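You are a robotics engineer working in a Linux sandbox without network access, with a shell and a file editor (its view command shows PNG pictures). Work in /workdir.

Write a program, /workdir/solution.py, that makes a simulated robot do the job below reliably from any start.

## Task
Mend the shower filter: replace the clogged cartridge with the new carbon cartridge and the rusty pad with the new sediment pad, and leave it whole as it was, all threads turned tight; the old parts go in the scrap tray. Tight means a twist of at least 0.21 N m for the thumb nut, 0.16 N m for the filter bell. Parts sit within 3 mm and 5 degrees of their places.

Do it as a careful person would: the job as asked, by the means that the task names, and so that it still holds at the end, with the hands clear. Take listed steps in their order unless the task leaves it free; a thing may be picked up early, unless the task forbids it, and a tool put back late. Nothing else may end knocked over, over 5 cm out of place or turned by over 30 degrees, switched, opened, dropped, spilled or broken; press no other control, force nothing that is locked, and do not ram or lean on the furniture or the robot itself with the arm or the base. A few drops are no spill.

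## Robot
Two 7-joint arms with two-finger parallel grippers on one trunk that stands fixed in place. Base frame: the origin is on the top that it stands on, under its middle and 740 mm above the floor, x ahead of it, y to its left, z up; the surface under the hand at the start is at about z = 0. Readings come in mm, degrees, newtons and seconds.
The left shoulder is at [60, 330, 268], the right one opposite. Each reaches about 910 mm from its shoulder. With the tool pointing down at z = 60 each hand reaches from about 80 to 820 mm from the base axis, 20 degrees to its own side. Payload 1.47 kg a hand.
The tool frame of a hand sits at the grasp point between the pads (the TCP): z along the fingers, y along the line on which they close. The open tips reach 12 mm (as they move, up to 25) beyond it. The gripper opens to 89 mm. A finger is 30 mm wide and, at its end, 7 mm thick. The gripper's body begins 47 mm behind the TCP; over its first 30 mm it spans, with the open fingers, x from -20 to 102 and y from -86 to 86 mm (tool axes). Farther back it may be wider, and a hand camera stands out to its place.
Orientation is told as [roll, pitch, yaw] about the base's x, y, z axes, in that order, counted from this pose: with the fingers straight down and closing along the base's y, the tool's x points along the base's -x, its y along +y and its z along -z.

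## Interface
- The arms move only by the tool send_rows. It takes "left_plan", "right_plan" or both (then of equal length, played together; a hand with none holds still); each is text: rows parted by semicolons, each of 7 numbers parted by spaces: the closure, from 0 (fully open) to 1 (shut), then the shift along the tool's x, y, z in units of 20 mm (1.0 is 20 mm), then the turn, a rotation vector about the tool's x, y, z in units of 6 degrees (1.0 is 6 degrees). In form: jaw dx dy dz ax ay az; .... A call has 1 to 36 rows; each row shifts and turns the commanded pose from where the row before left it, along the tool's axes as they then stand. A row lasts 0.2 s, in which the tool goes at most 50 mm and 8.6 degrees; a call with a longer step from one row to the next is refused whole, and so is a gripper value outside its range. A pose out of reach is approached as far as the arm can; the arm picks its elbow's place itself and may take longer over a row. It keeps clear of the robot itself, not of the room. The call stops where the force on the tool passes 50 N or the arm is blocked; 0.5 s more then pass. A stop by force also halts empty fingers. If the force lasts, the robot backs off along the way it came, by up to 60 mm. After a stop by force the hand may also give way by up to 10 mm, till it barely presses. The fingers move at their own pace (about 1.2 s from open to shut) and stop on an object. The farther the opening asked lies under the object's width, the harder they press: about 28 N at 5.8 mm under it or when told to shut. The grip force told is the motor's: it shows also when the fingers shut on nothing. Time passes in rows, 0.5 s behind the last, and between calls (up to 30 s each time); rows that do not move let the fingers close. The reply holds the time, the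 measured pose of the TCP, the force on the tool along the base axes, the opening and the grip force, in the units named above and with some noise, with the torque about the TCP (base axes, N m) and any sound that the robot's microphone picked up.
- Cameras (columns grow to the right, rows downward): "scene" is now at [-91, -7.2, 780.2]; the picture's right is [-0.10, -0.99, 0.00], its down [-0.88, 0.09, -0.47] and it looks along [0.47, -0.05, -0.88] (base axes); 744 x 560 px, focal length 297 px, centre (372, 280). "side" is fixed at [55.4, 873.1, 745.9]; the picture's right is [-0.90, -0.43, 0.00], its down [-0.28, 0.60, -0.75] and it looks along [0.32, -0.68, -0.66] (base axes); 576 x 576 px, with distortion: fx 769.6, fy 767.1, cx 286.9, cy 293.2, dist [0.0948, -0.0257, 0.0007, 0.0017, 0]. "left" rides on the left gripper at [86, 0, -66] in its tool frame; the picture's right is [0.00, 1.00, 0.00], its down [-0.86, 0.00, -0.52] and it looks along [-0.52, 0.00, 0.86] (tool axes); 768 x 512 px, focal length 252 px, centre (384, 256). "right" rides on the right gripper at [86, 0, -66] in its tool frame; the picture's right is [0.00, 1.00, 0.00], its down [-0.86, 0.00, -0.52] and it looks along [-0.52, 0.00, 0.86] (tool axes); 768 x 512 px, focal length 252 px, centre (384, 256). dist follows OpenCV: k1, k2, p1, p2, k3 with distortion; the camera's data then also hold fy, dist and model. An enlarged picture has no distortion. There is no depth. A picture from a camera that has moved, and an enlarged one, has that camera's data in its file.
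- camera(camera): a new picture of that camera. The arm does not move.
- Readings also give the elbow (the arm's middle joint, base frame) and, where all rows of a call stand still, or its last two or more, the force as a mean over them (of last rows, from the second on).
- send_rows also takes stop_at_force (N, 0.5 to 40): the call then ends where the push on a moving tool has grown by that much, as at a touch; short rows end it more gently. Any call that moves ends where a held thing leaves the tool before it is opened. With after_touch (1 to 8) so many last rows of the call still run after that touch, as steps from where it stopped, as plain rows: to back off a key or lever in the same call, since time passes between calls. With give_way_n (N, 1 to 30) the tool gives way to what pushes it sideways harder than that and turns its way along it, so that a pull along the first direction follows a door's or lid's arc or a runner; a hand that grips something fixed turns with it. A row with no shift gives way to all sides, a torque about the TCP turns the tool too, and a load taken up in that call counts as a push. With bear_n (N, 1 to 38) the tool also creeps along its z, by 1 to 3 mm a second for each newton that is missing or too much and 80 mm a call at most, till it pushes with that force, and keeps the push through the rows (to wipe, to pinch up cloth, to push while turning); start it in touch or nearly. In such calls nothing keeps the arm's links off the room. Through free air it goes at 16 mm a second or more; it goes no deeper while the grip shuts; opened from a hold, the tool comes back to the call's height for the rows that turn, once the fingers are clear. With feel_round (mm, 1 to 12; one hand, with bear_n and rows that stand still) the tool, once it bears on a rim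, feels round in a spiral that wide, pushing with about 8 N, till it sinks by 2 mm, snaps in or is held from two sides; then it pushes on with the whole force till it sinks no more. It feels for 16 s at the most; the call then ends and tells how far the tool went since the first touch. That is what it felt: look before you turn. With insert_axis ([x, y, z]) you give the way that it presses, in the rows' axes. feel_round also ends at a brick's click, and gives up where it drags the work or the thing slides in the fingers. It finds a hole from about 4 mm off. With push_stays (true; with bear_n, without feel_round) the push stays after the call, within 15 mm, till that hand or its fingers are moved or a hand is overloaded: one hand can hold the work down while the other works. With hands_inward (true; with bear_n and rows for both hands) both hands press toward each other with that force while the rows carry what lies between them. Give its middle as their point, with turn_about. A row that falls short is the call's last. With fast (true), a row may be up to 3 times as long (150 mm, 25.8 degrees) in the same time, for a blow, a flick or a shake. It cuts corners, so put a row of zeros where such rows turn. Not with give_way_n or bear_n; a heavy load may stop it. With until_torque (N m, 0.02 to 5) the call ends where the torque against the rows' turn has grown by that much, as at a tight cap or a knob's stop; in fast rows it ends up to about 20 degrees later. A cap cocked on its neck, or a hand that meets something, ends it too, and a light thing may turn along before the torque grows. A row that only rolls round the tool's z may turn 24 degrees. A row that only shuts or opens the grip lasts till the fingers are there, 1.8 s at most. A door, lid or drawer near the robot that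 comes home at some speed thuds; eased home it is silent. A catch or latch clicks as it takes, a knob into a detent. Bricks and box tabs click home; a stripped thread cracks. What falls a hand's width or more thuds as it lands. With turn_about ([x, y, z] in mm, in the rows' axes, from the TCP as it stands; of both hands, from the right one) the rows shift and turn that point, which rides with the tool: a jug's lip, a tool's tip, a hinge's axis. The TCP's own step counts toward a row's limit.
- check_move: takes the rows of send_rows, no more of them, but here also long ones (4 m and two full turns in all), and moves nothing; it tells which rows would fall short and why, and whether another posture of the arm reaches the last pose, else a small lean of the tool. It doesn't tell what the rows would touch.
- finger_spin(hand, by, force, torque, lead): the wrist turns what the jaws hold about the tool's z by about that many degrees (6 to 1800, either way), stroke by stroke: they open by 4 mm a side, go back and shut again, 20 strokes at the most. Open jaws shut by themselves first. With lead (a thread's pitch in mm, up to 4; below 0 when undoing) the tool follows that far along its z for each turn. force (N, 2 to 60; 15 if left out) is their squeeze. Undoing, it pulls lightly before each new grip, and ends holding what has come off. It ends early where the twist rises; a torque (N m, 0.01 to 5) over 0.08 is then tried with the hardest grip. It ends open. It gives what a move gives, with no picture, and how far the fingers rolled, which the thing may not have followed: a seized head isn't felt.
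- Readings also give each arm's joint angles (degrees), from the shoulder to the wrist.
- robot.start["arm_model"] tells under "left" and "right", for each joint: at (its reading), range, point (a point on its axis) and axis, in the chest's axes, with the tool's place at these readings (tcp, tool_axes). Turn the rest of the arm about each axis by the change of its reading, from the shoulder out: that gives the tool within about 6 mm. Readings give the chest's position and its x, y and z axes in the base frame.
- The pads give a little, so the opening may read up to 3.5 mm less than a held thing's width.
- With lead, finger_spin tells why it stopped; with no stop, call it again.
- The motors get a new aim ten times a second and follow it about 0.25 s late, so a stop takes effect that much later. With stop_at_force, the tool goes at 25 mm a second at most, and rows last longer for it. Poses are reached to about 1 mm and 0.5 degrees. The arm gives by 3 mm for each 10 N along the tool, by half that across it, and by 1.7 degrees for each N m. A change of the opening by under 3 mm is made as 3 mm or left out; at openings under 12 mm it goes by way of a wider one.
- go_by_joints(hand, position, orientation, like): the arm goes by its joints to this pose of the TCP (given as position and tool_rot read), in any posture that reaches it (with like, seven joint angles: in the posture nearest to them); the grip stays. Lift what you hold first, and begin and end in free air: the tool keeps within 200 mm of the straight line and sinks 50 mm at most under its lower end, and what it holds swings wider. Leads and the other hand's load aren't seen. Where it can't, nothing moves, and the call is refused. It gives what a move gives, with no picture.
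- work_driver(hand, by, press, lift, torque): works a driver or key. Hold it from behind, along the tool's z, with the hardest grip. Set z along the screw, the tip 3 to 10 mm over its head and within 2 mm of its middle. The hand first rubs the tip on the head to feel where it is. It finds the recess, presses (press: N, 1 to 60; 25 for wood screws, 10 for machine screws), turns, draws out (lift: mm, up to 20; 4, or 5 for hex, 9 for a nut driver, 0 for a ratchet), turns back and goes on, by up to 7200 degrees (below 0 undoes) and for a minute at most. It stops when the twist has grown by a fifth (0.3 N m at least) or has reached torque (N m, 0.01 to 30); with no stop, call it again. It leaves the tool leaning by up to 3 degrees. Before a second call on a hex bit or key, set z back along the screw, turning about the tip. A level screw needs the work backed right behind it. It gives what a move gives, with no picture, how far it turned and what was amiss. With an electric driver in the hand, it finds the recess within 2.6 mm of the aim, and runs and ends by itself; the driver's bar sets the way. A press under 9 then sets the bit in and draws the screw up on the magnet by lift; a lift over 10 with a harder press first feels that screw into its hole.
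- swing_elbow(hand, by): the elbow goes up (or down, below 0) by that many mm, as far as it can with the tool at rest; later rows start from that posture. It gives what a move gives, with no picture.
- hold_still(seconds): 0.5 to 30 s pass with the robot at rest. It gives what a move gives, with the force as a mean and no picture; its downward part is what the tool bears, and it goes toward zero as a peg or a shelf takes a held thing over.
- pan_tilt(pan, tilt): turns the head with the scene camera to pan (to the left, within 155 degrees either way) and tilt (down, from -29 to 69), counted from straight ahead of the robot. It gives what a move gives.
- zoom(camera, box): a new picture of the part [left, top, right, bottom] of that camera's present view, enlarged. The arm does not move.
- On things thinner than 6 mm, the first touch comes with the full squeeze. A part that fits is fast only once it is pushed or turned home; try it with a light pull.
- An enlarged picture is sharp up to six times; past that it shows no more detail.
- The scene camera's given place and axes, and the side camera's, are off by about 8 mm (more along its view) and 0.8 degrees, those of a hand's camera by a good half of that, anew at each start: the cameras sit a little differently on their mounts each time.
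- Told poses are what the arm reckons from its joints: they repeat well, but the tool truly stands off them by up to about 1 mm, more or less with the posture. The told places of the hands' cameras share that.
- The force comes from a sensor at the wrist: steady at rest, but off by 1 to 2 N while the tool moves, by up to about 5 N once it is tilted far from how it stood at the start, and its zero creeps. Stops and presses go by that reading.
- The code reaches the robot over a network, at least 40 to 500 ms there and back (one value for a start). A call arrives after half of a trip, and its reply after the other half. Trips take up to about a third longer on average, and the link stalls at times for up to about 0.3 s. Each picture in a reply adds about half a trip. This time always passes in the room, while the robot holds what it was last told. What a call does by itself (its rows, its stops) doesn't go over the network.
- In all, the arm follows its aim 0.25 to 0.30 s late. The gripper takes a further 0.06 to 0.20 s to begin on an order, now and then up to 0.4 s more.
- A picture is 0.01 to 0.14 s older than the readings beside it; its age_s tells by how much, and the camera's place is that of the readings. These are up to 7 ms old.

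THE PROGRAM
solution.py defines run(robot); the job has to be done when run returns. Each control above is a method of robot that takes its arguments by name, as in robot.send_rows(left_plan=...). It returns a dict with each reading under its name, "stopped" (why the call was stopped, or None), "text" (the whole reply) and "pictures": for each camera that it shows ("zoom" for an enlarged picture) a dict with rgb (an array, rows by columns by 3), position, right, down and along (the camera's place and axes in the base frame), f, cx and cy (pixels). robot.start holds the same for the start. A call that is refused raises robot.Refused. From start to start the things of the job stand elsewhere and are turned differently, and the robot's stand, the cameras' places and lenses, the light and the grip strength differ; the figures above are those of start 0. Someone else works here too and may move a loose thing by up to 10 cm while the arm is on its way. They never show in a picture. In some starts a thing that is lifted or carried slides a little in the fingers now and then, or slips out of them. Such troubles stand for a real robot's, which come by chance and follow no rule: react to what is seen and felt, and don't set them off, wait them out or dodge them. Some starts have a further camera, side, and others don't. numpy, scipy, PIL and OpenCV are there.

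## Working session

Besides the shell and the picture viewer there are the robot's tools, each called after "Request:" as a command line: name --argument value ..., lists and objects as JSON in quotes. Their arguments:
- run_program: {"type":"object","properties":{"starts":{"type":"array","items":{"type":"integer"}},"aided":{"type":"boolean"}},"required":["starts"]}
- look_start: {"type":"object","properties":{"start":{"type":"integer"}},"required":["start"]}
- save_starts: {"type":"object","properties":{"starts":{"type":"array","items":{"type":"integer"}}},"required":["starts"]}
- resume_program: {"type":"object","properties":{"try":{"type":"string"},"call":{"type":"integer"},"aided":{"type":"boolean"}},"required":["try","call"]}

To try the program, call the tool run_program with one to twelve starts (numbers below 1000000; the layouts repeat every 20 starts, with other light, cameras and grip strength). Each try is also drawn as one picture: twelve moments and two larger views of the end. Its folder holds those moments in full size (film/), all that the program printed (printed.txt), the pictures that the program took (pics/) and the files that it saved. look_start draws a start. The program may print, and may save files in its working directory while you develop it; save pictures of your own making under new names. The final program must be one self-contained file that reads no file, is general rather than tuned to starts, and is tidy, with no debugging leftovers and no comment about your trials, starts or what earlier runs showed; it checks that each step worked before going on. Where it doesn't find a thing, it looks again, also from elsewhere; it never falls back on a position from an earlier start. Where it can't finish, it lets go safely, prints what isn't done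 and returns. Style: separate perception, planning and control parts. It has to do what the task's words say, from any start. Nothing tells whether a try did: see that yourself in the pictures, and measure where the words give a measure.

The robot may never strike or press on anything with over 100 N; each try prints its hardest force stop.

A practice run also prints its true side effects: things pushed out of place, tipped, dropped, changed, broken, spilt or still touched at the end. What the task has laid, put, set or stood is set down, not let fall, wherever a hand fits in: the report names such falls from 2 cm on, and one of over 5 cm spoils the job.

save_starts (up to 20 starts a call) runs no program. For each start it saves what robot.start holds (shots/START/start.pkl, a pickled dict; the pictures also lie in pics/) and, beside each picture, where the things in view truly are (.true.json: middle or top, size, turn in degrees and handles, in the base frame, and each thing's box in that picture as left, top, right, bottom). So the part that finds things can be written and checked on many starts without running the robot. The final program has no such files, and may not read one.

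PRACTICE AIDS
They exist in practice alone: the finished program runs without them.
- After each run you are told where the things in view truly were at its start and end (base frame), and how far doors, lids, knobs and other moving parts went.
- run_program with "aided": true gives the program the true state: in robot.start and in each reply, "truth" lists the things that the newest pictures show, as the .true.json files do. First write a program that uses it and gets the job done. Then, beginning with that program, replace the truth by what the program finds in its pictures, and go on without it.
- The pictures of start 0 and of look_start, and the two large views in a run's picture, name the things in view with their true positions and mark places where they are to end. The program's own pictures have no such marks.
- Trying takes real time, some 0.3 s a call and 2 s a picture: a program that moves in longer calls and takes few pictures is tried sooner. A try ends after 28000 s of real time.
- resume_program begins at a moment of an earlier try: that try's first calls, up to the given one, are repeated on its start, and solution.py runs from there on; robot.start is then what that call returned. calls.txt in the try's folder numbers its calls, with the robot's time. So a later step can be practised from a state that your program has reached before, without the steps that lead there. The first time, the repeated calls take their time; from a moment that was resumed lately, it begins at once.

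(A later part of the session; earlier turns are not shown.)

```bash
cd /workdir && cat src/e_control.py
```

```text
# =============================================================================
# Control
# =============================================================================


class Mishap(Exception):
    """A step did not work; it can be tried again."""


class OutOfReach(Mishap):
    """The arm at work cannot get there."""


class Arm:
    """One arm with its gripper and camera."""

    MOST_ROWS = 36
    GIVE = 0.3    # mm for each newton along the tool
    PARKED = ([250, 600, 440], 30, [40, -55, -42, 101, -39, 120, 20])
    READY = ([300, 100, 400], -44, [44, -20, 0, 108, 0, 91, 0])

    def __init__(self, robot, hand):
        self.robot, self.hand = robot, hand
        self.closure = 0.0
        self.load = self.hold = None    # the part in the fingers, and its pose in the tool's axes
        self.width = 0.0                # of what they were last shut on
        self.mount = self.wood = None
        self.camera = self.picture = None
        self.read(robot.start)

    # ---- readings

    def call(self, control, **arguments):
        try:
            return getattr(self.robot, control)(**arguments)
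        except self.robot.Refused as refusal:
            raise Mishap(f"the robot refused: {refusal}") from refusal

    def read(self, reply):
        def reading(name):
            return reply[f"{self.hand}_{name}"]

        rotation = Rotation.from_euler("xyz", reading("tool_rot"), degrees=True)
        self.pose = Pose(reading("position"), rotation.as_matrix() @ TOOL_DOWN)
        self.opening = reading("grip_width")
        self.push = reading("contact_force")[2]
        self.torque = reading("ft_torque")[2]

    @property
    def load_pose(self):
        return self.pose @ self.hold

    def is_holding(self):
        return -4.5 < self.opening - self.width < 4

    def look(self):
        """The camera's whole picture."""
        self.send([Pose()])
        self.picture = self.call("camera", camera=self.hand)["pictures"][self.hand]
        self.camera = self.pose.inverse() @ picture_pose(self.picture)
        view = View(self.picture, self.mount or Pose(), self.wood)
        self.wood = view.wood
        return view

    def zoom(self, points, margin):
        """An enlarged picture of the points and so many mm round them."""
        size = np.array(self.picture["rgb"].shape[1::-1])
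        local = (self.pose @ self.camera @ (self.mount or Pose())).local(np.atleast_2d(points))
        scales = self.picture["f"] / np.maximum(local[:, 2:], 20)
        pixels = [self.picture["cx"], self.picture["cy"]] + local[:, :2] * scales
        low, high = (pixels - margin * scales).min(0), (pixels + margin * scales).max(0)
        box = size * np.clip(max((high - low) / size), 1 / 6, 1)
        corner = np.clip((low + high - box) / 2, 0, size - box)
        edges = [int(edge) for edge in (*corner, *(corner + box))]
        reply = self.call("zoom", camera=self.hand, box=edges)
        return View(reply["pictures"]["zoom"], self.mount or Pose(), self.wood)

    # ---- rows

    def plan(self, steps):
        rows = ([self.closure, *(step.p / 20), *(turn_vector(step.R) / 6)] for step in steps)
        return {f"{self.hand}_plan": ";".join(" ".join(f"{v:.4f}" for v in row) for row in rows)}

    def steps(self, poses):
        return [before.inverse() @ after for before, after in zip([self.pose] + poses, poses)]

    def send(self, steps, **options):
        """Play steps in the tool's axes; True if the robot stopped them."""
        for first in range(0, len(steps), self.MOST_ROWS):
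            reply = self.call("send_rows", **self.plan(steps[first:first + self.MOST_ROWS]),
                              **options)
            self.read(reply)
            if self.load and not self.is_holding():
                raise Mishap(f"the {self.load.name} left the fingers")
            if reply["stopped"]:
                return True
            if any("out of reach" in key for key in reply):
                raise OutOfReach("the arm fell short")
        return False

    def reaches(self, poses):
        """How many of the poses the arm would reach, one after the other."""
        reply = self.call("check_move", **self.plan(self.steps(poses)))
        short = re.search(r"\d+", reply.get(f"{self.hand} hand would fall short", ""))
        return int(short.group()) - 1 if short else len(poses)

    def can_follow(self, corners):
        poses = [pose for start, end in zip([self.pose] + corners, corners)
                 for pose in path(self.hand, start, end, stride=400, twist=60)]
        return self.reaches(poses) == len(poses)

    # ---- moves

    def move(self, end):
        """A move through free air."""
        if are_close(self.pose, end, 2, 1):
            return
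        if self.send(self.steps(path(self.hand, self.pose, end))):
            raise Mishap("the hand was stopped on its way")

    def feel_to(self, end, stride=5.0, force=4.0):
        """A slow move that ends at a touch; True if it did."""
        return self.send(self.steps(path(self.hand, self.pose, end, stride)), stop_at_force=force)

    def settle(self, end):
        """Take out what a move has left of its error, and come to rest."""
        for _ in range(3):
            if are_close(self.pose, end, 0.6, 0.35):
                break
            self.send(self.steps(path(self.hand, self.pose, end)) + [Pose()])

    def ease_down(self, height):
        """Press the load down, giving way and then feeling round; True once it is this low."""
        for manner in ({"give_way_n": 1}, {"feel_round": 3}):
            self.send([Pose()] * 20, bear_n=8, **manner)
            if self.load_pose.p[2] <= height:
                return True
        return False

    def roll(self, degrees, step=23.0, **options):
        """Roll about the tool's z; True if the robot stopped it."""
        count = math.ceil(abs(degrees) / step)
        return self.send([Pose(R=turn(UP * degrees / count))] * count, **options)

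    def roll_to(self, end):
        degrees = roll_of(self.hand, self.pose) - roll_of(self.hand, end)
        if abs(degrees) > 5 and self.roll(degrees):
            raise Mishap("the hand was stopped as it turned")
        self.settle(end)

    def go_by_joints(self, posture):
        (x, y, z), facing, joints = posture
        side = SIDE[self.hand]
        self.read(self.call("go_by_joints", hand=self.hand, position=[x, side * y, z],
                            orientation=[0, 0, wrap(side * facing - 180)], like=joints))

    def rise(self, height, force=None):
        """Go up, by feel if a force is given; where the arm falls short, inward as well."""
        for inward in (0, 50):
            end = self.pose.moved(inward * heading(bearing(MIDDLE - self.pose.p)))
            with contextlib.suppress(OutOfReach):
                if self.pose.p[2] > height - 2:
                    return
                if not force and not inward:
                    self.move(end.at_height(height))
                elif self.feel_to(end.at_height(height), force=force or 4):
                    raise Mishap("the hand is held back on its way up")

    # ---- fingers

    def open(self, width):
        self.load = self.hold = None
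        closure = max(1 - width / FULL_OPENING, 0)
        if closure != self.closure:
            self.closure = closure
            self.send([Pose()])

    def grip(self, part, pose):
        """Shut the fingers on the part that stands at this pose."""
        self.width = grip_width(part, pose)
        self.closure = 1 - (self.width - SQUEEZE) / FULL_OPENING
        self.send([Pose()])
        if not self.is_holding():
            raise Mishap(f"the fingers missed the {part.name}")
        self.load, self.hold = part, hold_of(part, self.pose, pose)

    # ---- threads

    def pulls_free(self):
        """Whether the held part comes along with a light pull, once any push is taken off."""
        start = self.pose.p[2]
        self.send([Pose(-UP * self.GIVE * np.clip(self.push, 0, 8))])
        for _ in range(3):
            if self.send([Pose(-UP)] * 5, stop_at_force=4):
                break
            if self.pose.p[2] > start + 3.5:
                return True
        return False

    def spin(self, degrees, step, **options):
        """Roll along a thread, with a light push so that the loose head does not rock."""
        return self.roll(degrees, step, bear_n=4, give_way_n=1, **options)

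    def press_and_roll(self, degrees):
        """Roll slowly against a tight thread, with a push that holds the head in its place."""
        self.roll(degrees, step=2, bear_n=8, give_way_n=2)

    def tighten(self, least, zero):
        """Creep on till the twist has been over the least for some steps; True if it was."""
        twists, steps_over = [0.0, 0.0], 0
        for _ in range(18):
            self.press_and_roll(3)
            twists.append(self.torque - zero)
            steps_over += np.median(twists[-3:]) > least
            if steps_over == 4:
                return True
        return False
```

```bash
cd /workdir && cat src/f_job.py
```

```text
# =============================================================================
# The job
# =============================================================================


class Job:
    """One arm works while the other is parked; they swap where reach calls for it."""

    TRIES = 7

    def __init__(self, robot):
        self.arm, self.idle = Arm(robot, "left"), Arm(robot, "right")
        self.scene = Scene()
        self.tightened = set()
        self.to_do = list(STEPS)

    def run(self):
        try:
            self.persist(self.begin)
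            while self.to_do:
                self.persist(lambda: self.bring(*self.to_do[0]))
                self.to_do.pop(0)
            self.survey()
            self.to_do = [step for step in dict(STEPS).items() if not self.is_done(*step)]
        except Mishap as mishap:
            print(f"Giving up: {mishap}.")
        finally:
            self.let_go()
        for part, goal in self.to_do:
            print(f"Not done: the {part.name} is to go {goal}.")
        if not self.to_do:
            print("The filter is mended and the old parts are in the scrap tray.")

    def persist(self, step):
        """Do a step; after a mishap get clear, look round and do it again."""
        mishap = None
        for _ in range(self.TRIES):
            try:
                if mishap:
                    self.recover(mishap)
                return step()
            except Mishap as another:
                mishap = another
                print(f"Trouble: {mishap}.")
        raise mishap

    def is_done(self, part, goal):
        if goal == ON_FILTER:
            return part in self.scene.stack and (not part.pitch or part in self.tightened)
        pose = self.scene.loose.get(part)
        if pose is None or self.scene.on_stem(pose):
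            return False
        return goal == ASIDE or self.scene.in_tray(part, pose)

    def bring(self, part, goal):
        """Take the part to its goal, by way of a new grip where it needs one."""
        for _ in range(4):
            if not self.is_done(part, goal):
                if not self.arm.load:
                    self.fetch(part, goal)
                self.deliver(goal)
        if not self.is_done(part, goal):
            raise Mishap(f"the {part.name} did not end {goal}")

    # ---- arms

    def begin(self):
        for arm in (self.arm, self.idle):
            arm.rise(420)
        try:
            self.idle.go_by_joints(Arm.PARKED)
        except Mishap:
            self.arm.go_by_joints(Arm.PARKED)
            self.idle.go_by_joints(Arm.PARKED)
        self.arm.go_by_joints(Arm.READY)
        self.survey()

    def swap_arms(self):
        if self.arm.load:
            self.deliver(ASIDE)
        self.arm.rise(400)
        self.arm.go_by_joints(Arm.READY)
        self.arm.go_by_joints(Arm.PARKED)
        self.arm, self.idle = self.idle, self.arm
        self.arm.go_by_joints(Arm.READY)

    def get_clear(self):
        """Let go of what is lost or sits on a thread, and lift the hand."""
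        arm, scene, part = self.arm, self.scene, self.arm.load
        if part and not arm.is_holding():
            scene.put(part, None)
            scene.last_slip = arm.load_pose
            arm.open(FULL_OPENING / 2)
        elif part and part.pitch and scene.on_stem(arm.load_pose):
            if arm.load_pose.p[2] < part.seat + part.thread + 1.5:
                scene.put(part, arm.load_pose)
                arm.open(part.width + PLAY)
        arm.rise(safe_height(scene, arm.pose, arm.load), force=12)

    def recover(self, mishap):
        self.get_clear()
        if isinstance(mishap, OutOfReach):
            self.swap_arms()
        if self.scene.head:
            self.survey()

    def let_go(self):
        """Leave the hand empty and clear of everything."""
        arm = self.arm
        with contextlib.suppress(Mishap):
            self.get_clear()
            if arm.load:
                self.deliver(ASIDE)
        with contextlib.suppress(Mishap):
            if arm.load:
                arm.feel_to(arm.pose.at_height(0))
                arm.open(arm.opening + PLAY)
        with contextlib.suppress(Mishap):
            arm.rise(350)

    def way_to(self, end):
        return way_over(self.scene, self.arm.hand, self.arm.pose, end, self.arm.load)

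    def gets_to(self, tool):
        return self.arm.can_follow(self.way_to(stand_off(tool)) + [stand_off(tool), tool])

    def choose_placing(self, part, now, hold, stop):
        """The best tool pose that the arm gets to for leaving the part, or None."""
        tools = placings(self.scene, self.arm.hand, now, part, hold, stop)
        return next(filter(self.gets_to, tools[:40]), None)

    def choose_grip(self, part, pose, goal):
        """The best grip that the arm gets to, and with which it gets to the part's next stop."""
        useless = []
        for tool in grips(self.scene, self.arm.hand, self.arm.pose, part, pose)[:80]:
            hold = hold_of(part, tool, pose)
            if all(angle(hold.axis, other.axis) > 3 for other in useless) and self.gets_to(tool):
                if self.choose_placing(part, tool, hold, next_stop(part, hold, goal)):
                    return tool
                useless.append(hold)
        raise OutOfReach(f"the {self.arm.hand} arm cannot bring the {part.name} {goal}")

    def travel(self, end):
        arm = self.arm
        for corner in self.way_to(end):
            arm.move(corner)
        if arm.pose.p[2] > end.p[2] + 3 and arm.feel_to(end, stride=20, force=5):
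            raise Mishap("something is in the hand's way")
        arm.settle(end)

    def visit(self, poses):
        """Go to each of these poses that the arm gets to."""
        for pose in poses:
            if self.arm.can_follow(self.way_to(pose)):
                self.travel(pose)
                yield pose

    # ---- looking

    def survey(self):
        """Find all things anew, from further viewpoints while one is missing."""
        arm, scene = self.arm, self.scene
        if not arm.load:
            arm.open(FULL_OPENING)
        if arm.mount is None:
            self.calibrate()
        searches = [self.search_head, self.search_tray]
        searches += [functools.partial(self.search_part, part) for part in scene.loose]
        views = []
        for _ in self.visit(viewpoints(arm.hand)):
            views.append(arm.look())
            searches = [search for search in searches if not search(views[-1])]
            if not searches:
                break
        if searches and scene.bare is None:
            raise Mishap("the tray or a new part is not in sight")
        if not searches and not arm.load:
            self.map_room(views[0])

    def map_room(self, view):
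        """Note where there is room to work and to leave things."""
        scene = self.scene
        known = [scene.board] if scene.board else list(filter(None, scene.loose.values()))
        scene.board = find_board(view, np.mean([pose.p for pose in known or [scene.head]], 0))
        scene.leaflet = find_leaflet(view) or scene.leaflet
        scene.bare, scene.clutter = map_table(view, scene.in_view())

    def calibrate(self):
        """Measure how the camera sits on the hand, by looking at the filter from all round."""
        arm, scene = self.arm, self.scene
        if not any(self.search_head(arm.look()) for _ in self.visit(viewpoints(arm.hand))):
            raise Mishap("the filter is not in sight")
        ends = scene.head([[0, 0, 0], [0, 0, scene.clear_level() - 20]])
        views = [arm.zoom(ends, 75) for _ in self.visit(calibration_poses(arm.hand, scene.head))]
        if len(views) < 4:
            raise OutOfReach(f"the {arm.hand} arm cannot get round the filter")
        arm.mount = calibrate(views, filter_shape(scene.stack), scene.head)
        if arm.mount is None:
            raise Mishap("the pictures of the filter do not agree")

    def search_head(self, view):
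        scene = self.scene
        guesses = [(scene.head, 21)] if scene.head else []
        if BELL in scene.stack:
            guesses += [(pose.at_height(0), 21) for pose in sightings(view, BELL, BELL.seat)]
        guesses += [(scene.head, 111)] if scene.head else []
        for guess, span in guesses:
            head = find_head(self.arm.zoom(guess.p, span + 85), guess.p, span)
            if head:
                scene.head = head
                return True
        return False

    def search_tray(self, view):
        tray = find_tray(view)
        self.scene.tray = tray or self.scene.tray
        return bool(tray)

    def search_part(self, part, view):
        for guess in whereabouts(view, self.scene, part):
            pose = view.shows(guess.p) and self.measure(part, guess)
            if pose:
                self.scene.put(part, pose)
                return True
        return False

    def measure(self, part, guess):
        """A part's pose near the guess, from an enlarged picture, or None."""
        view = self.arm.zoom(guess([[0, 0, 0], [0, 0, part.height]]), part.radius + 22)
        level = upright(*part.middle(guess)[:2], guess.p[2], guess.yaw)
        pose = (measure_part(view, part, [guess] + tipped(part, level, 14, 8), 16)
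                or find_toppled(view, part, guess))
        if pose is None or not self.scene.may_rest(part, pose):
            return None
        return grounded(view, part, pose) if part.lowest(pose) < 0 else pose

    def look_at(self, part, guess):
        pose = self.measure(part, guess)
        self.scene.put(part, pose or guess)
        if pose is None:
            raise Mishap(f"the {part.name} is not where it was expected")
        return pose

    def look_at_load(self):
        """Measure how the part sits in the fingers; False if it cannot be made out."""
        arm, part, guess = self.arm, self.arm.load, self.arm.load_pose
        view = arm.zoom(guess([[0, 0, -8], [0, 0, part.height]]), part.radius + 12)
        guesses = slipped(part, guess, arm.pose.R[:, 1])
        pose = measure_part(view, part, guesses, 12, guess.axis, least_tilt=3)
        if pose:
            arm.hold = arm.pose.inverse() @ pose
        return bool(pose)

    def look_at_goal(self, goal):
        """Measure the filter or the tray anew; True if it is much where it was thought."""
        arm, scene = self.arm, self.scene
        if goal == ASIDE:
            return True
        if goal == IN_TRAY:
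            old, new = scene.tray, measure_tray(arm.zoom(scene.tray.p, 120), scene.tray)
            scene.tray = new or old
        else:
            view = arm.zoom(scene.head([[0, 0, 0], [0, 0, STEM_TOP]]), 60)
            old, new = scene.head, measure_head(view, scene.stack, scene.head)
            scene.head = new or old
        if new is None:
            raise Mishap(f"the place {goal} is not where it was")
        return flat_distance(old.p, new.p) < 10

    # ---- taking and leaving

    def fetch(self, part, goal):
        """Take the part from wherever it is and lift it clear."""
        arm, scene = self.arm, self.scene
        pose = scene.pose_of(part)
        if pose is None:
            raise Mishap(f"the {part.name} is not in sight")
        tool = self.choose_grip(part, pose, goal)
        for _ in range(3):
            arm.open(grip_width(part, pose) + PLAY)
            self.travel(stand_off(tool))
            pose = self.look_at(part, pose)
            tool = self.choose_grip(part, pose, goal)
            if are_close(arm.pose, stand_off(tool), 12, 20):
                break
        else:
            self.travel(stand_off(tool))
        arm.settle(stand_off(tool))
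        if arm.feel_to(tool):
            raise Mishap(f"the fingers met something at the {part.name}")
        arm.settle(tool)
        if part.pitch and scene.on_stem(pose):
            self.unscrew(part, tool, pose)
        else:
            arm.grip(part, pose)
        scene.remove(part)
        arm.rise(safe_height(scene, tool, part), force=8 if scene.on_stem(pose) else None)

    def deliver(self, goal):
        """Leave the load at its goal, or aside if it sits badly in the fingers."""
        stop, place = self.carry(goal)
        if stop == ON_FILTER:
            self.fit()
        else:
            self.set_down(place)
        self.release()

    def carry(self, goal):
        """Bring the load over its next stop; give that stop and the load's place there."""
        arm, scene, part = self.arm, self.scene, self.arm.load
        for _ in range(5):
            hold = arm.hold
            stop = next_stop(part, hold, goal)
            tool = self.choose_placing(part, arm.pose, hold, stop)
            if tool is None:
                raise OutOfReach(f"the {arm.hand} arm cannot reach a place {stop}")
            self.travel(hover(scene, tool, part, stop))
            if not self.look_at_goal(stop):
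                continue
            if not self.look_at_load() and stop == ON_FILTER:
                goal = ASIDE
            if next_stop(part, arm.hold, goal) == stop and are_close(hold, arm.hold, 25, 6):
                return stop, tool @ hold
        raise Mishap(f"the {part.name} or its place keeps shifting")

    def lower(self, place, slack):
        """Let the load down till it touches; True if it got within the slack of the place.

        An early touch may come of its having slid in the fingers, so that is looked into.
        """
        arm = self.arm
        tool = placing_at(place, arm.pose, arm.hold)
        if not arm.feel_to(tool.raised(6)):
            arm.feel_to(tool.raised(-6), stride=1.5, force=3)
        if arm.load_pose.p[2] > place.p[2] + slack and not self.look_at_load():
            slack += arm.load.height - arm.load.tips
        return arm.load_pose.p[2] <= place.p[2] + slack

    def set_down(self, place):
        arm = self.arm
        arm.move(placing_at(place, arm.pose, arm.hold).at_height(arm.pose.p[2]))
        if not self.lower(place, slack=6):
            self.scene.shun(place.p)
            raise Mishap(f"something is under the {arm.load.name}")

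    def fit(self):
        """Slide the load onto the stem, and screw it on if it has a thread."""
        arm, part = self.arm, self.arm.load
        place = Pose(self.scene.head(UP * STEM_TOP)).at_height(part.seat + part.thread)
        tool = placing_at(place, arm.pose, arm.hold)
        arm.rise(safe_height(self.scene, tool, part))
        arm.move(tool.at_height(arm.pose.p[2]))
        if part.pitch:
            start, span = self.stroke(part, tool, +1)
            arm.roll_to(start.at_height(arm.pose.p[2]))
        foot = STEM_TOP + 8
        for retry in range(3):
            entry = placing_at(place.at_height(foot), arm.pose, arm.hold)
            arm.move(entry)
            arm.settle(entry)
            if self.lower(place, slack=3) or (retry and arm.ease_down(place.p[2] + 3)):
                break
            foot = arm.load_pose.p[2] + 5
        else:
            raise Mishap(f"the {part.name} catches on its way down")
        if part.pitch:
            self.screw_on(part, span)

    def release(self):
        """Open, draw back, see where the part has come to stand, and rise clear of it."""
        arm, part, pose = self.arm, self.arm.load, self.arm.load_pose
        if SLIGHT_LEAN < pose.tilt < STEEPEST:
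            pose = upright(*part.middle(pose)[:2])
        self.scene.put(part, pose)
        arm.open(arm.width + PLAY)
        arm.move(stand_off(arm.pose))
        arm.send([Pose()])
        self.look_at(part, pose)
        arm.rise(safe_height(self.scene, arm.pose, None))

    # ---- threads

    def stroke(self, part, tool, way):
        """Where the longest roll through this pose begins, and how many degrees it has."""
        arm, limits = self.arm, {}
        for side in (-1, 1):
            tools = rolls_with_room(self.scene, arm.hand, tool, part, side)
            reached = arm.reaches(tools)
            limits[side] = 10 * max(reached - 1 - (reached < len(tools)), 0)
        if sum(limits.values()) < 110:
            raise OutOfReach(f"the {arm.hand} arm cannot turn the {part.name}")
        return rolled(tool, -way * limits[-way]), sum(limits.values())

    def line_up(self, part, start, height):
        """Open and go back to the start of a stroke; give the pose of the part at this height.

        The head stands loose and may have crept, so the hand is centred on the part anew.
        """
        arm, scene = self.arm, self.scene
        arm.open(part.width + PLAY)
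        pose = scene.seat_of(part).raised(height)
        arm.roll_to(plumb_grip(part, pose, azimuth(start)))
        seen = self.measure(part, pose)
        if seen and scene.on_stem(seen):
            shift = (part.middle(seen) - pose.p) * [1, 1, 0]
            scene.head, pose = scene.head.moved(shift), pose.moved(shift)
            arm.settle(plumb_grip(part, pose, azimuth(start)))
        return pose

    def unscrew(self, part, tool, pose):
        """Undo the part stroke by stroke, and end holding it."""
        arm, height = self.arm, pose.p[2] - part.seat
        self.tightened.discard(part)
        if height > 2:
            arm.grip(part, pose)
            if arm.pulls_free():
                return
        start, span = self.stroke(part, tool, -1)
        arm.grip(part, self.line_up(part, start, min(height, part.thread)))
        arm.press_and_roll(-40)
        for _ in range(math.ceil(360 * part.thread / part.pitch / span) + 4):
            arm.grip(part, self.line_up(part, start, min(height, part.thread)))
            arm.spin(-span, step=20)
            height += part.pitch * span / 360
            if height > 0.65 * part.thread and arm.pulls_free():
                return
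        raise Mishap(f"the {part.name} does not come off")

    def screw_on(self, part, span):
        """Catch the thread, run the part down and tighten it; end holding it."""
        arm, start = self.arm, self.arm.pose
        arm.roll(span, step=16, bear_n=4, until_torque=0.1,
                 turn_about=[*map(float, arm.hold.p[:2]), 0.0])
        if arm.pulls_free():
            raise Mishap(f"the {part.name} did not catch its thread")
        height, run = part.thread, span - 45
        for _ in range(math.ceil(360 * part.thread / part.pitch / run) + 3):
            turned = roll_of(arm.hand, start) - roll_of(arm.hand, arm.pose)
            height = max(height - part.pitch * turned / 360, 0)
            pose = self.line_up(part, start, height)
            zero = arm.torque
            arm.grip(part, pose)
            step = 10 if height > 0.6 * part.thread else 4
            if arm.spin(run, step, until_torque=0.1) and arm.tighten(part.tight, zero):
                self.tightened.add(part)
                return
        raise Mishap(f"the {part.name} does not get tight")


def run(robot):
    Job(robot).run()
```

```bash
cd /workdir && cat dev/ed.py dev/tail.py build.py && ls runs/042_start204 | head -30 && cat runs/042_start204/printed.txt | tail -30 && cat dev/t_riv.py dev/t_pad.py
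```

```text
def sub(f,old,new):
    s=open(f).read(); assert s.count(old)==1,(f,old[:60],s.count(old)); open(f,'w').write(s.replace(old,new))
b,c,d,e,f=('/workdir/src/%s.py'%n for n in('b_things','c_perception','d_planning','e_control','f_job'))
a='/workdir/src/a_geometry.py'


# ============================ dev tail ============================
import json, pickle, builtins, time, traceback, base64
_LOG = open('log.txt', 'w', buffering=1); _META = []; _TRUTH = {}; _CTX = {'tag': ''}
def log(*a): _LOG.write(' '.join(str(x) for x in a) + '\n')
def print(*a): log('PRINT', *a); builtins.print(*a)
def _r(x, n=1): return str(np.round(np.asarray(x, float), n).tolist()).replace(' ', '')
def _who():
    return '/'.join(f.name for f in traceback.extract_stack() if f.name not in ('<module>', '<lambda>', '<genexpr>', '<listcomp>', 'run', 'persist', 'bring', 'call', 'send', 'f', '_who', 'main', 'wrapped', '_step') and f.filename == __file__)[-44:]
class Spy:
    def __init__(s, robot):
        s.r = robot; s.start = robot.start; s.Refused = robot.Refused; s.n = 0; s.last = robot.start; s.upd(robot.start)
    def upd(s, r):
        if 'left_position' in r: s.last = r
        if 'truth' in r:
            for t in r['truth']: _TRUTH[t['name']] = dict(t, n=s.n)
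    def __getattr__(s, name):
        def f(**k):
            s.n += 1; _CTX['n'] = s.n
            h = k.get('hand') or k.get('camera') or ('left' if 'left_plan' in k else 'right')
            try: r = getattr(s.r, name)(**k)
            except s.r.Refused as e: log(s.n, 'REFUSED', name, e, k); s.n -= 1; raise
            s.upd(r)
            if name in ('camera', 'zoom'):
                a = _CTX['job'].arm; m = a.mount or Pose()
                _META.append(dict(n=s.n, tag=_who(), hand=h, p=s.last[h + '_position'], r=s.last[h + '_tool_rot'], w=s.last[h + '_grip_width'], load=a.load and a.load.name,
                                  mount=[*m.p, *turn_vector(m.R)], wood=None if a.wood is None else a.wood.tolist(), stack=[p.name for p in _CTX['job'].scene.stack], truth={k: v for k, v in _TRUTH.items() if v['n'] == s.n}))
                json.dump(_META, open('meta.json', 'w')); log(s.n, name, _who())
            elif name == 'check_move':
                t = r.get(h + ' hand would fall short', '')
                if t: log(s.n, 'check', _who(), t[:110])
            else:
                st = r['stopped'] or ''; ex = [a for a in r if 'out of reach' in a or 'sound' in a or 'heard' in a]
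                log(f"{s.n} {_who()} t={r['t']} {h[0]} p={_r(r[h+'_position'])} r={_r(r[h+'_tool_rot'])} F={_r(r[h+'_contact_force'])} Tz={r[h+'_ft_torque'][2]} j7={r[h+'_joint angles'][6]:.0f} w={r[h+'_grip_width']}/{r[h+'_grip_force']:.0f}", ('STOP ' + st[:130]) if st else '', [(a, str(r[a])[:80]) for a in ex] or '')
            return r
        return f
def _err(name, p):
    t = _TRUTH.get(name)
    return f"err {_r(p - t['centre'])} Ttilt {t['tilt']} Tyaw {t['yaw']}" + ('' if t['n'] == _CTX['n'] else ' (old)') if t else ''
def _note(**k):
    if _META: _META[-1].setdefault('calls', []).append(k); json.dump(_META, open('meta.json', 'w'))
def _pl(p): return None if p is None else [*p.p, *turn_vector(p.R)]
_bf = best_fit
def best_fit(*a, **k):
    f = _bf(*a, **k); _CTX['fit'] = f; return f
_mp = measure_part
def measure_part(view, part, guesses, span, axis=UP, **kw):
    t0 = time.time(); p = _mp(view, part, guesses, span, axis, **kw); f = _CTX['fit']; q = p or f.pose
    inner, outer, height = part.face
    tones = np.median(sample(view.tones, view.project(q(circle((inner + 2 * outer) / 3) + UP * (height - 3)))[None])[0], 0)
    log(f"   PART {part.name} {'ok' if p else 'NONE'} sup {f.support:.2f} foot {_r(q.p)} freez {f.pose.p[2]:.1f} freetilt {angle(f.pose.axis, axis):.1f} tilt {q.tilt:.1f} col {_r(tones, 2)} {_err(part.name, part.middle(q))} {time.time()-t0:.1f}s")
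    _note(fn='part', part=part.name, guess=_pl(guesses[0]), span=span, axis=list(axis), out=_pl(p))
    T = _TRUTH.get(part.name)
    if p is None and CHEAT and T and T['n'] == _CTX['n'] and np.linalg.norm(part.middle(guesses[0]) - T['centre']) < 14 and T['tilt'] < 3:
        log('   CHEAT'); return Pose(np.array(T['centre']) - UP * part.height / 2 + (UP * (part.seat - T['foot_top_z'][0]) if abs(part.seat - T['foot_top_z'][0]) < 1.5 else 0), swing(guesses[0].axis, UP) @ guesses[0].R)
    return p
_ft = find_toppled
def find_toppled(view, part, guess):
    p = _ft(view, part, guess); f = _CTX['fit']
    log(f"   TOPPLED {part.name} {'ok' if p else 'NONE'} sup {f.support:.2f} mid {_r(part.middle(f.pose))} axis {_r(f.pose.axis, 2)} {_err(part.name, part.middle(f.pose))}"); return p
_mh = measure_head
def measure_head(view, stack, guess):
    p = _mh(view, stack, guess); f = _CTX['fit']
    log(f"   HEAD {'ok' if p else 'NONE'} sup {f.support:.2f} p {_r(f.pose.p)} top {_r(f.pose(UP*128))} yaw {f.pose.yaw:.1f} tilt {f.pose.tilt:.2f} {_err('filter head', f.pose(UP*64))}")
    _note(fn='head', guess=_pl(guess), out=_pl(p))
    if p is None and CHEAT: log('   CHEAT'); T = _TRUTH['filter head']; return upright(*T['centre'][:2], 0, T['yaw'])
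    return p
_fh = find_head
def find_head(view, near, span):
    t0 = time.time(); p = _fh(view, near, span); f = _CTX['fit']
    log(f"   FINDHEAD {'ok' if p else 'NONE'} sup {f.support:.2f} p {_r(f.pose.p)} yaw {f.pose.yaw:.1f} {_err('filter head', f.pose(UP*64))} {time.time()-t0:.1f}s"); _note(fn='find_head', near=list(near), span=span); return p
_mt = measure_tray
def measure_tray(view, guess, span=14):
    p = _mt(view, guess, span); f = _CTX['fit']
    log(f"   TRAY {'ok' if p else 'NONE'} sup {f.support:.2f} p {_r(f.pose.p)} yaw {f.pose.yaw:.1f} {_err('scrap tray', f.pose(UP*15))}"); _note(fn='tray', guess=_pl(guess)); return p
_fb = find_board
def find_board(view, near):
    p = _fb(view, near); f = _CTX['fit']
    log(f"   BOARD {'ok' if p else 'NONE'} sup {f.support:.2f} p {_r(f.pose.p)} yaw {f.pose.yaw:.1f} {_err('spares board', f.pose(UP*4))}"); return p
_cal = calibrate
def calibrate(views, shape, guess):
    m = _cal(views, shape, guess); log('   MOUNT', len(views), m and (_r(m.p), _r(turn_vector(m.R), 2))); return m
_bring = Job.bring
def _step(self, part, goal):
    log(f'==== {part.name} -> {goal} (call {_CTX["n"]})'); _dump(self); return _bring(self, part, goal)
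Job.bring = _step
_PARTS = {p.name: p for p in (OLD_CARTRIDGE, NEW_CARTRIDGE, RING, OLD_PAD, NEW_PAD, NUT, BELL)}
def _dump(j):
    sc = j.scene
    def arm(a): return dict(hand=a.hand, closure=a.closure, load=a.load and a.load.name, hold=_pl(a.hold), mount=_pl(a.mount), wood=None if a.wood is None else a.wood.tolist(), camera=_pl(a.camera), picture=a.picture and {k: a.picture[k] for k in ('f', 'cx', 'cy')})
    json.dump(dict(arm=arm(j.arm), idle=arm(j.idle), stack=[p.name for p in sc.stack], loose={p.name: _pl(q) for p, q in sc.loose.items()}, head=_pl(sc.head), tray=_pl(sc.tray), board=_pl(sc.board), leaflet=_pl(sc.leaflet),
                   tightened=[p.name for p in j.tightened], left=len(j.to_do), maps=base64.b64encode(cv2.imencode('.png', np.hstack([sc.bare, sc.clutter]).clip(0, 255).astype(np.uint8))[1]).decode()), open(f'state_{_CTX["n"]}.json', 'w'))
def _load(j, d):
    P = lambda v: None if v is None else Pose(v[:3], turn(v[3:])); sc = j.scene
    if j.arm.hand != d['arm']['hand']: j.arm, j.idle = j.idle, j.arm
    for a, e in ((j.arm, d['arm']), (j.idle, d['idle'])):
        a.closure = e['closure']; a.load = _PARTS.get(e['load']); a.hold = P(e['hold']); a.mount = P(e['mount']); a.wood = None if e['wood'] is None else np.array(e['wood']); a.camera = P(e['camera'])
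        a.picture = e['picture'] and dict(e['picture'], rgb=np.zeros((512, 768, 3)))
    sc.stack = [_PARTS[n] for n in d['stack']]; sc.loose = {_PARTS[n]: P(v) for n, v in d['loose'].items()}
    for k in ('head', 'tray', 'board', 'leaflet'): setattr(sc, k, P(d[k]))
    j.tightened = {_PARTS[n] for n in d['tightened']}; j.to_do = j.to_do[-d['left']:]
    sc.bare, sc.clutter = np.hsplit(cv2.imdecode(np.frombuffer(base64.b64decode(d['maps']), np.uint8), 0).astype(float), 2)
    j.begin = lambda: None
def run(robot):
    _CTX['n'] = 0; spy = Spy(robot); job = _CTX['job'] = Job(spy)
    if STATE: _load(job, STATE)
    try: main(job, spy)
    except Exception: log(traceback.format_exc()); raise
    log('END t', spy.last['t'], 'calls', spy.n)
def main(job, spy): job.run()
import sys,glob,json
a=sys.argv[1:]; s=''.join(open(f).read() for f in sorted(glob.glob('/workdir/src/*.py')))
if 'final' not in a:
    st=[x for x in a if x.endswith('.json')]
    s+=open('/workdir/dev/tail.py').read()+f"CHEAT={'cheat' in a}\nSTATE={json.load(open(st[0])) if st else None}\n"+''.join(open(x).read() for x in a if x.endswith('.py'))
compile(s,'solution.py','exec'); open('/workdir/solution.py','w').write(s); print(len(s.splitlines()),'lines')
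calls.txt
film
film.png
log.txt
meta.json
pics
printed.txt
solution.py
state_129.json
state_232.json
state_262.json
state_288.json
state_314.json
state_347.json
state_380.json
state_409.json
state_435.json
state_461.json
state_487.json
state_50.json
state_513.json
state_537.json
Trouble: the fingers missed the new sediment pad.
Trouble: the new sediment pad is not where it was expected.
Trouble: the new sediment pad is not where it was expected.
Trouble: the new sediment pad is not where it was expected.
Trouble: the new sediment pad is not where it was expected.
Trouble: the new sediment pad is not where it was expected.
Trouble: the new sediment pad is not where it was expected.
Giving up: the new sediment pad is not where it was expected.
Not done: the new sediment pad is to go on the filter.
Not done: the thumb nut is to go on the filter.
Not done: the filter bell is to go on the filter.
exec(open('/workdir/dev/P.py').read())
import re,collections
T=collections.defaultdict(list); F=collections.defaultdict(list); TT=collections.defaultdict(list); TF=collections.defaultdict(list)
for f in sorted(glob.glob('runs/0[1234]*/log.txt')):
    for l in open(f):
        m=re.search(r'PART (.*?) ok sup (\S+) foot (\S+) .* tilt (\S+) col (\S+) err (\S+) Ttilt (\d+)(.*)',l)
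        if m and 'old' not in m[8]:
            p=PARTS[m[1]]; own=float(p.colour.hue_likeness(np.array(eval(m[5])))); e=np.linalg.norm(eval(m[6]))
            if e<8 and float(m[2])<=0.85 and float(m[4])<40: T[m[1]].append(round(own,2))
            if e>15 and int(f[5:8])>30: F[m[1]].append((float(m[2]),round(own,2)))
        m=re.search(r'TOPPLED (.*?) ok sup (\S+) .* err (\S+) Ttilt (\d+)(.*)',l)
        if m and 'old' not in m[5]: (TT if np.linalg.norm(eval(m[3]))<12 else TF)[m[1]].append(float(m[2]))
for k in PARTS: print(k[:12],'weak true own',len(T[k]),sorted(T[k])[:5],'false',sorted(set(F[k]))[:6],'| toppled true',len(TT[k]),sorted(TT[k])[:6],'false',sorted(TF[k])[-6:])
exec(open('/workdir/dev/lying.py').read())
d='runs/037_start176'; sc=scene_of(d+'/state_381.json'); sc2=scene_of(d+'/state_504.json'); sc2.loose[NEW_PAD]=None
ims=[]
for e in run_pics(d):
    if e['n'] in (481,499):
        v=V(e); T=e['truth'].get('new sediment pad'); print(e['n'],T and T['centre'])
        print(' new',[r1(p.p) for p in newcomers(v,NEW_PAD,sc2.in_view(but=NEW_PAD),sc.clutter)])
        im=v.rgb.astype(np.uint8).copy(); u=v.project(np.array([147,-143,24.])); cv2.circle(im,tuple(int(x) for x in u),30,(255,0,0),1); ims.append(im)
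        wood,unk=cover(v,sc2.in_view(but=NEW_PAD)); m=np.stack([wood*255,unk*255,(v.likeness(WOOD,TABLE)<0.15)*255],-1).astype(np.uint8)[::-1,::-1]; ims.append(np.ascontiguousarray(m))
sheet(ims,2)
```

```bash
cd /workdir && grep -n "==== new sediment" runs/042_start204/log.txt | head -3; awk 'NR>=1' runs/042_start204/log.txt | sed -n '/==== new sediment pad/,$p' | grep -v "travel/move\|check" | cut -c1-190 | head -70
```

```text
386:==== new sediment pad -> on the filter (call 380)
422:==== new sediment pad -> on the filter (call 409)
457:==== new sediment pad -> on the filter (call 435)
==== new sediment pad -> on the filter (call 380)
384 fetch/travel/feel_to t=498.0 l p=[175.5,145.7,78.5] r=[0.2,-0.5,75.1] F=[-0.1,-0.1,0.5] Tz=-0.02 j7=-70 w=66.6/0  
385 fetch/travel/settle t=499.1 l p=[175.2,144.7,78.5] r=[0.1,0.0,75.1] F=[-0.2,-0.4,0.6] Tz=-0.02 j7=-70 w=66.6/0  
386 zoom fetch/look_at/measure/zoom
   PART new sediment pad ok sup 0.99 foot [174.8,145.3,7.6] freez 7.6 freetilt 0.1 tilt 0.0 col [-0.09,0.13,0.14] err [0.8,-1.7,-0.4] Ttilt 0 Tyaw -97.0 0.3s
389 fetch/settle t=500.7 l p=[174.4,145.9,77.5] r=[-0.4,-0.1,74.6] F=[-0.1,-0.1,0.5] Tz=-0.02 j7=-70 w=66.6/0  
390 fetch/settle t=501.7 l p=[175.5,144.8,77.7] r=[0.1,0.0,75.1] F=[-0.3,-0.1,0.2] Tz=-0.02 j7=-70 w=66.6/0  
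391 fetch/settle t=502.7 l p=[174.5,145.9,78.3] r=[0.1,0.0,75.1] F=[-0.1,-0.2,0.2] Tz=-0.02 j7=-70 w=66.6/0  
392 fetch/feel_to t=505.3 l p=[175.0,145.3,31.8] r=[0.2,0.0,75.1] F=[0.0,-0.1,0.6] Tz=-0.01 j7=-66 w=66.6/0  
393 fetch/settle t=506.3 l p=[174.9,145.4,33.2] r=[-0.1,0.0,74.9] F=[-0.3,-0.4,0.3] Tz=-0.01 j7=-66 w=66.6/0  
394 fetch/grip t=507.7 l p=[175.0,145.4,33.1] r=[-0.1,0.0,74.9] F=[-0.2,-0.4,0.0] Tz=-0.01 j7=-66 w=38.8/0  
PRINT Trouble: the fingers missed the new sediment pad.
395 recover/get_clear/rise/feel_to t=514.2 l p=[174.4,146.4,177.9] r=[-0.2,0.0,75.0] F=[0.2,-0.3,0.3] Tz=-0.02 j7=-64 w=38.8/0  
396 recover/survey/open t=515.8 l p=[174.3,146.3,177.7] r=[-0.2,0.0,74.9] F=[-0.2,-0.3,0.1] Tz=-0.02 j7=-64 w=88.7/0  
399 recover/survey/visit/travel/settle t=519.6 l p=[219.9,-0.5,399.4] r=[-0.1,0.3,0.0] F=[0.1,-0.3,0.3] Tz=-0.02 j7=-120 w=88.7/0  
400 recover/survey/visit/travel/settle t=520.6 l p=[219.8,0.7,400.4] r=[-0.1,-0.2,0.0] F=[-0.1,-0.3,0.6] Tz=-0.02 j7=-120 w=88.7/0  
401 recover/survey/visit/travel/settle t=521.6 l p=[219.9,-0.5,399.2] r=[-0.1,0.3,0.0] F=[0.0,-0.1,0.1] Tz=-0.01 j7=-120 w=88.7/0  
402 recover/survey/look t=522.4 l p=[219.9,-0.4,399.3] r=[-0.1,0.3,0.0] F=[-0.1,-0.2,0.3] Tz=-0.01 j7=-120 w=88.7/0  
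403 camera recover/survey/look
404 zoom recover/survey/search_head/zoom
   FINDHEAD ok sup 0.78 p [147.2,-23.5,-1.2] yaw 107.7 err [2.2,-1.5,-1.2] Ttilt 0 Tyaw -72.0 0.2s
   TRAY ok sup 1.00 p [202.4,-208.6,0.0] yaw 87.6 err [1.4,-1.6,0.0] Ttilt 0 Tyaw -92.0
405 zoom recover/survey/search_part/measure/zoom
   PART filter bell ok sup 0.82 foot [240.0,40.1,0.6] freez 0.6 freetilt 0.5 tilt 0.0 col [-0.09,0.14,0.25] err [1.0,-0.9,0.1] Ttilt 0 Tyaw -122.0 0.3s
406 zoom recover/survey/search_part/measure/zoom
   PART thumb nut ok sup 0.99 foot [331.0,-259.4,1.6] freez 1.1 freetilt 0.3 tilt 0.0 col [-0.1,0.16,0.13] err [1.0,-0.4,1.6] Ttilt 0 Tyaw 143.0 0.3s
407 zoom recover/survey/search_part/measure/zoom
   PART rusty pad ok sup 0.99 foot [202.9,-244.5,4.8] freez 4.2 freetilt 0.5 tilt 0.0 col [0.24,-0.3,-0.09] err [1.9,-0.5,0.8] Ttilt 0 Tyaw -54.0 0.3s
408 zoom recover/survey/search_part/measure/zoom
   PART clogged cartridge ok sup 0.94 foot [205.3,-173.8,4.9] freez 5.1 freetilt 0.3 tilt 0.0 col [0.02,-0.07,-0.08] err [1.3,-0.8,0.9] Ttilt 0 Tyaw -52.0 0.4s
409 zoom recover/survey/search_part/measure/zoom
   PART new sediment pad NONE sup 0.13 foot [179.3,135.7,7.5] freez 7.5 freetilt 13.2 tilt 13.2 col [-0.05,0.03,0.23] err [-22.1,-44.0,-0.6] Ttilt 0 Tyaw -100.0 0.2s
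   TOPPLED new sediment pad ok sup 0.73 mid [160.0,118.1,24.5] axis [-0.99,-0.08,-0.07] err [-41.0,-62.9,10.5] Ttilt 0 Tyaw -100.0
   BOARD ok sup 1.00 p [196.0,184.3,-0.0] yaw 4.1 err [2.0,-0.7,-0.0] Ttilt 0 Tyaw -86.0
==== new sediment pad -> on the filter (call 409)
416 fetch/open t=530.1 l p=[219.9,-0.4,399.3] r=[-0.1,0.3,0.0] F=[-0.2,0.0,0.2] Tz=-0.01 j7=-120 w=66.6/0  
418 fetch/travel/feel_to t=536.4 l p=[157.6,118.6,87.9] r=[-0.1,-4.2,4.3] F=[-0.1,0.0,0.1] Tz=-0.02 j7=-114 w=66.6/0  
419 fetch/travel/settle t=537.4 l p=[158.9,118.4,86.4] r=[0.0,-3.7,4.3] F=[-0.1,-0.3,0.4] Tz=-0.02 j7=-115 w=66.6/0  
420 fetch/travel/settle t=538.4 l p=[159.8,117.3,86.5] r=[-0.1,-4.2,4.3] F=[0.1,-0.1,0.3] Tz=-0.02 j7=-115 w=66.6/0  
421 fetch/travel/settle t=539.4 l p=[157.9,118.0,87.2] r=[-0.1,-3.9,4.6] F=[-0.4,-0.3,0.2] Tz=-0.01 j7=-114 w=66.6/0  
422 zoom fetch/look_at/measure/zoom
   PART new sediment pad NONE sup 0.28 foot [154.8,124.5,31.8] freez 31.8 freetilt 94.0 tilt 86.0 col [-0.02,-0.03,-0.12] err [-52.2,-57.0,17.3] Ttilt 0 Tyaw -100.0 0.3s
   TOPPLED new sediment pad NONE sup 0.51 mid [145.4,123.2,24.1] axis [0.92,0.09,0.37] err [-55.6,-57.8,10.1] Ttilt 0 Tyaw -100.0
PRINT Trouble: the new sediment pad is not where it was expected.
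423 recover/get_clear/rise/feel_to t=545.4 l p=[157.5,118.2,181.2] r=[-0.1,-4.0,4.6] F=[-0.3,0.2,0.1] Tz=-0.02 j7=-116 w=66.6/0  
424 recover/survey/open t=546.5 l p=[157.5,118.2,181.2] r=[-0.1,-4.0,4.6] F=[-0.2,0.0,0.1] Tz=-0.01 j7=-116 w=88.7/0  
427 recover/survey/visit/travel/settle t=549.4 l p=[220.4,0.2,400.4] r=[0.0,0.0,0.1] F=[0.1,-0.1,0.4] Tz=-0.01 j7=-120 w=88.7/0  
428 recover/survey/look t=550.2 l p=[220.4,0.2,400.2] r=[0.0,0.0,0.1] F=[0.1,0.1,0.4] Tz=-0.01 j7=-120 w=88.7/0  
429 camera recover/survey/look
430 zoom recover/survey/search_head/zoom
   FINDHEAD ok sup 0.78 p [147.1,-23.2,-1.5] yaw 107.8 err [2.1,-1.2,-1.5] Ttilt 0 Tyaw -72.0 0.2s
   TRAY ok sup 1.00 p [202.2,-208.1,0.0] yaw 87.6 err [1.2,-1.1,0.0] Ttilt 0 Tyaw -92.0
431 zoom recover/survey/search_part/measure/zoom
   PART filter bell ok sup 0.86 foot [240.0,40.4,0.3] freez 0.4 freetilt 0.3 tilt 0.0 col [-0.09,0.14,0.29] err [1.0,-0.6,-0.2] Ttilt 0 Tyaw -122.0 0.4s
432 zoom recover/survey/search_part/measure/zoom
   PART thumb nut ok sup 1.00 foot [331.0,-259.0,1.2] freez 1.8 freetilt 1.0 tilt 0.0 col [-0.1,0.16,0.11] err [1.0,-0.0,1.2] Ttilt 0 Tyaw 143.0 0.3s
433 zoom recover/survey/search_part/measure/zoom
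   PART rusty pad ok sup 0.99 foot [202.8,-244.3,4.2] freez 3.9 freetilt 0.3 tilt 0.0 col [0.24,-0.3,-0.15] err [1.8,-0.3,0.2] Ttilt 0 Tyaw -54.0 0.3s
434 zoom recover/survey/search_part/measure/zoom
   PART clogged cartridge ok sup 0.94 foot [205.2,-173.4,4.5] freez 4.8 freetilt 0.3 tilt 0.0 col [0.01,-0.07,-0.06] err [1.2,-0.4,0.5] Ttilt 0 Tyaw -52.0 0.4s
435 zoom recover/survey/search_part/measure/zoom
   PART new sediment pad ok sup 0.73 foot [165.9,118.9,24.7] freez 24.7 freetilt 94.0 tilt 86.0 col [-0.04,0.03,0.26] err [-41.1,-62.5,10.3] Ttilt 0 Tyaw -100.0 0.4s
   BOARD ok sup 0.95 p [196.2,183.3,-0.0] yaw 4.4 err [2.2,-1.7,-0.0] Ttilt 0 Tyaw -86.0
==== new sediment pad -> on the filter (call 435)
442 fetch/open t=556.9 l p=[220.4,0.3,400.2] r=[0.0,0.0,-0.4] F=[0.0,-0.1,0.3] Tz=-0.02 j7=-120 w=66.6/0  
444 fetch/travel/feel_to t=563.2 l p=[157.9,117.8,87.1] r=[-0.2,-3.9,4.2] F=[-0.1,-0.2,0.2] Tz=-0.01 j7=-115 w=66.6/0  
445 fetch/travel/settle t=564.2 l p=[158.8,117.6,87.2] r=[-0.2,-3.9,4.7] F=[-0.1,-0.3,0.1] Tz=-0.02 j7=-114 w=66.6/0  
446 fetch/travel/settle t=565.2 l p=[158.7,118.6,86.0] r=[-0.4,-4.4,4.2] F=[-0.1,0.0,0.4] Tz=-0.01 j7=-115 w=66.6/0  
447 fetch/travel/settle t=566.2 l p=[158.8,118.6,86.9] r=[0.2,-4.0,4.2] F=[-0.2,-0.2,0.3] Tz=-0.01 j7=-115 w=66.6/0  
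448 zoom fetch/look_at/measure/zoom
```

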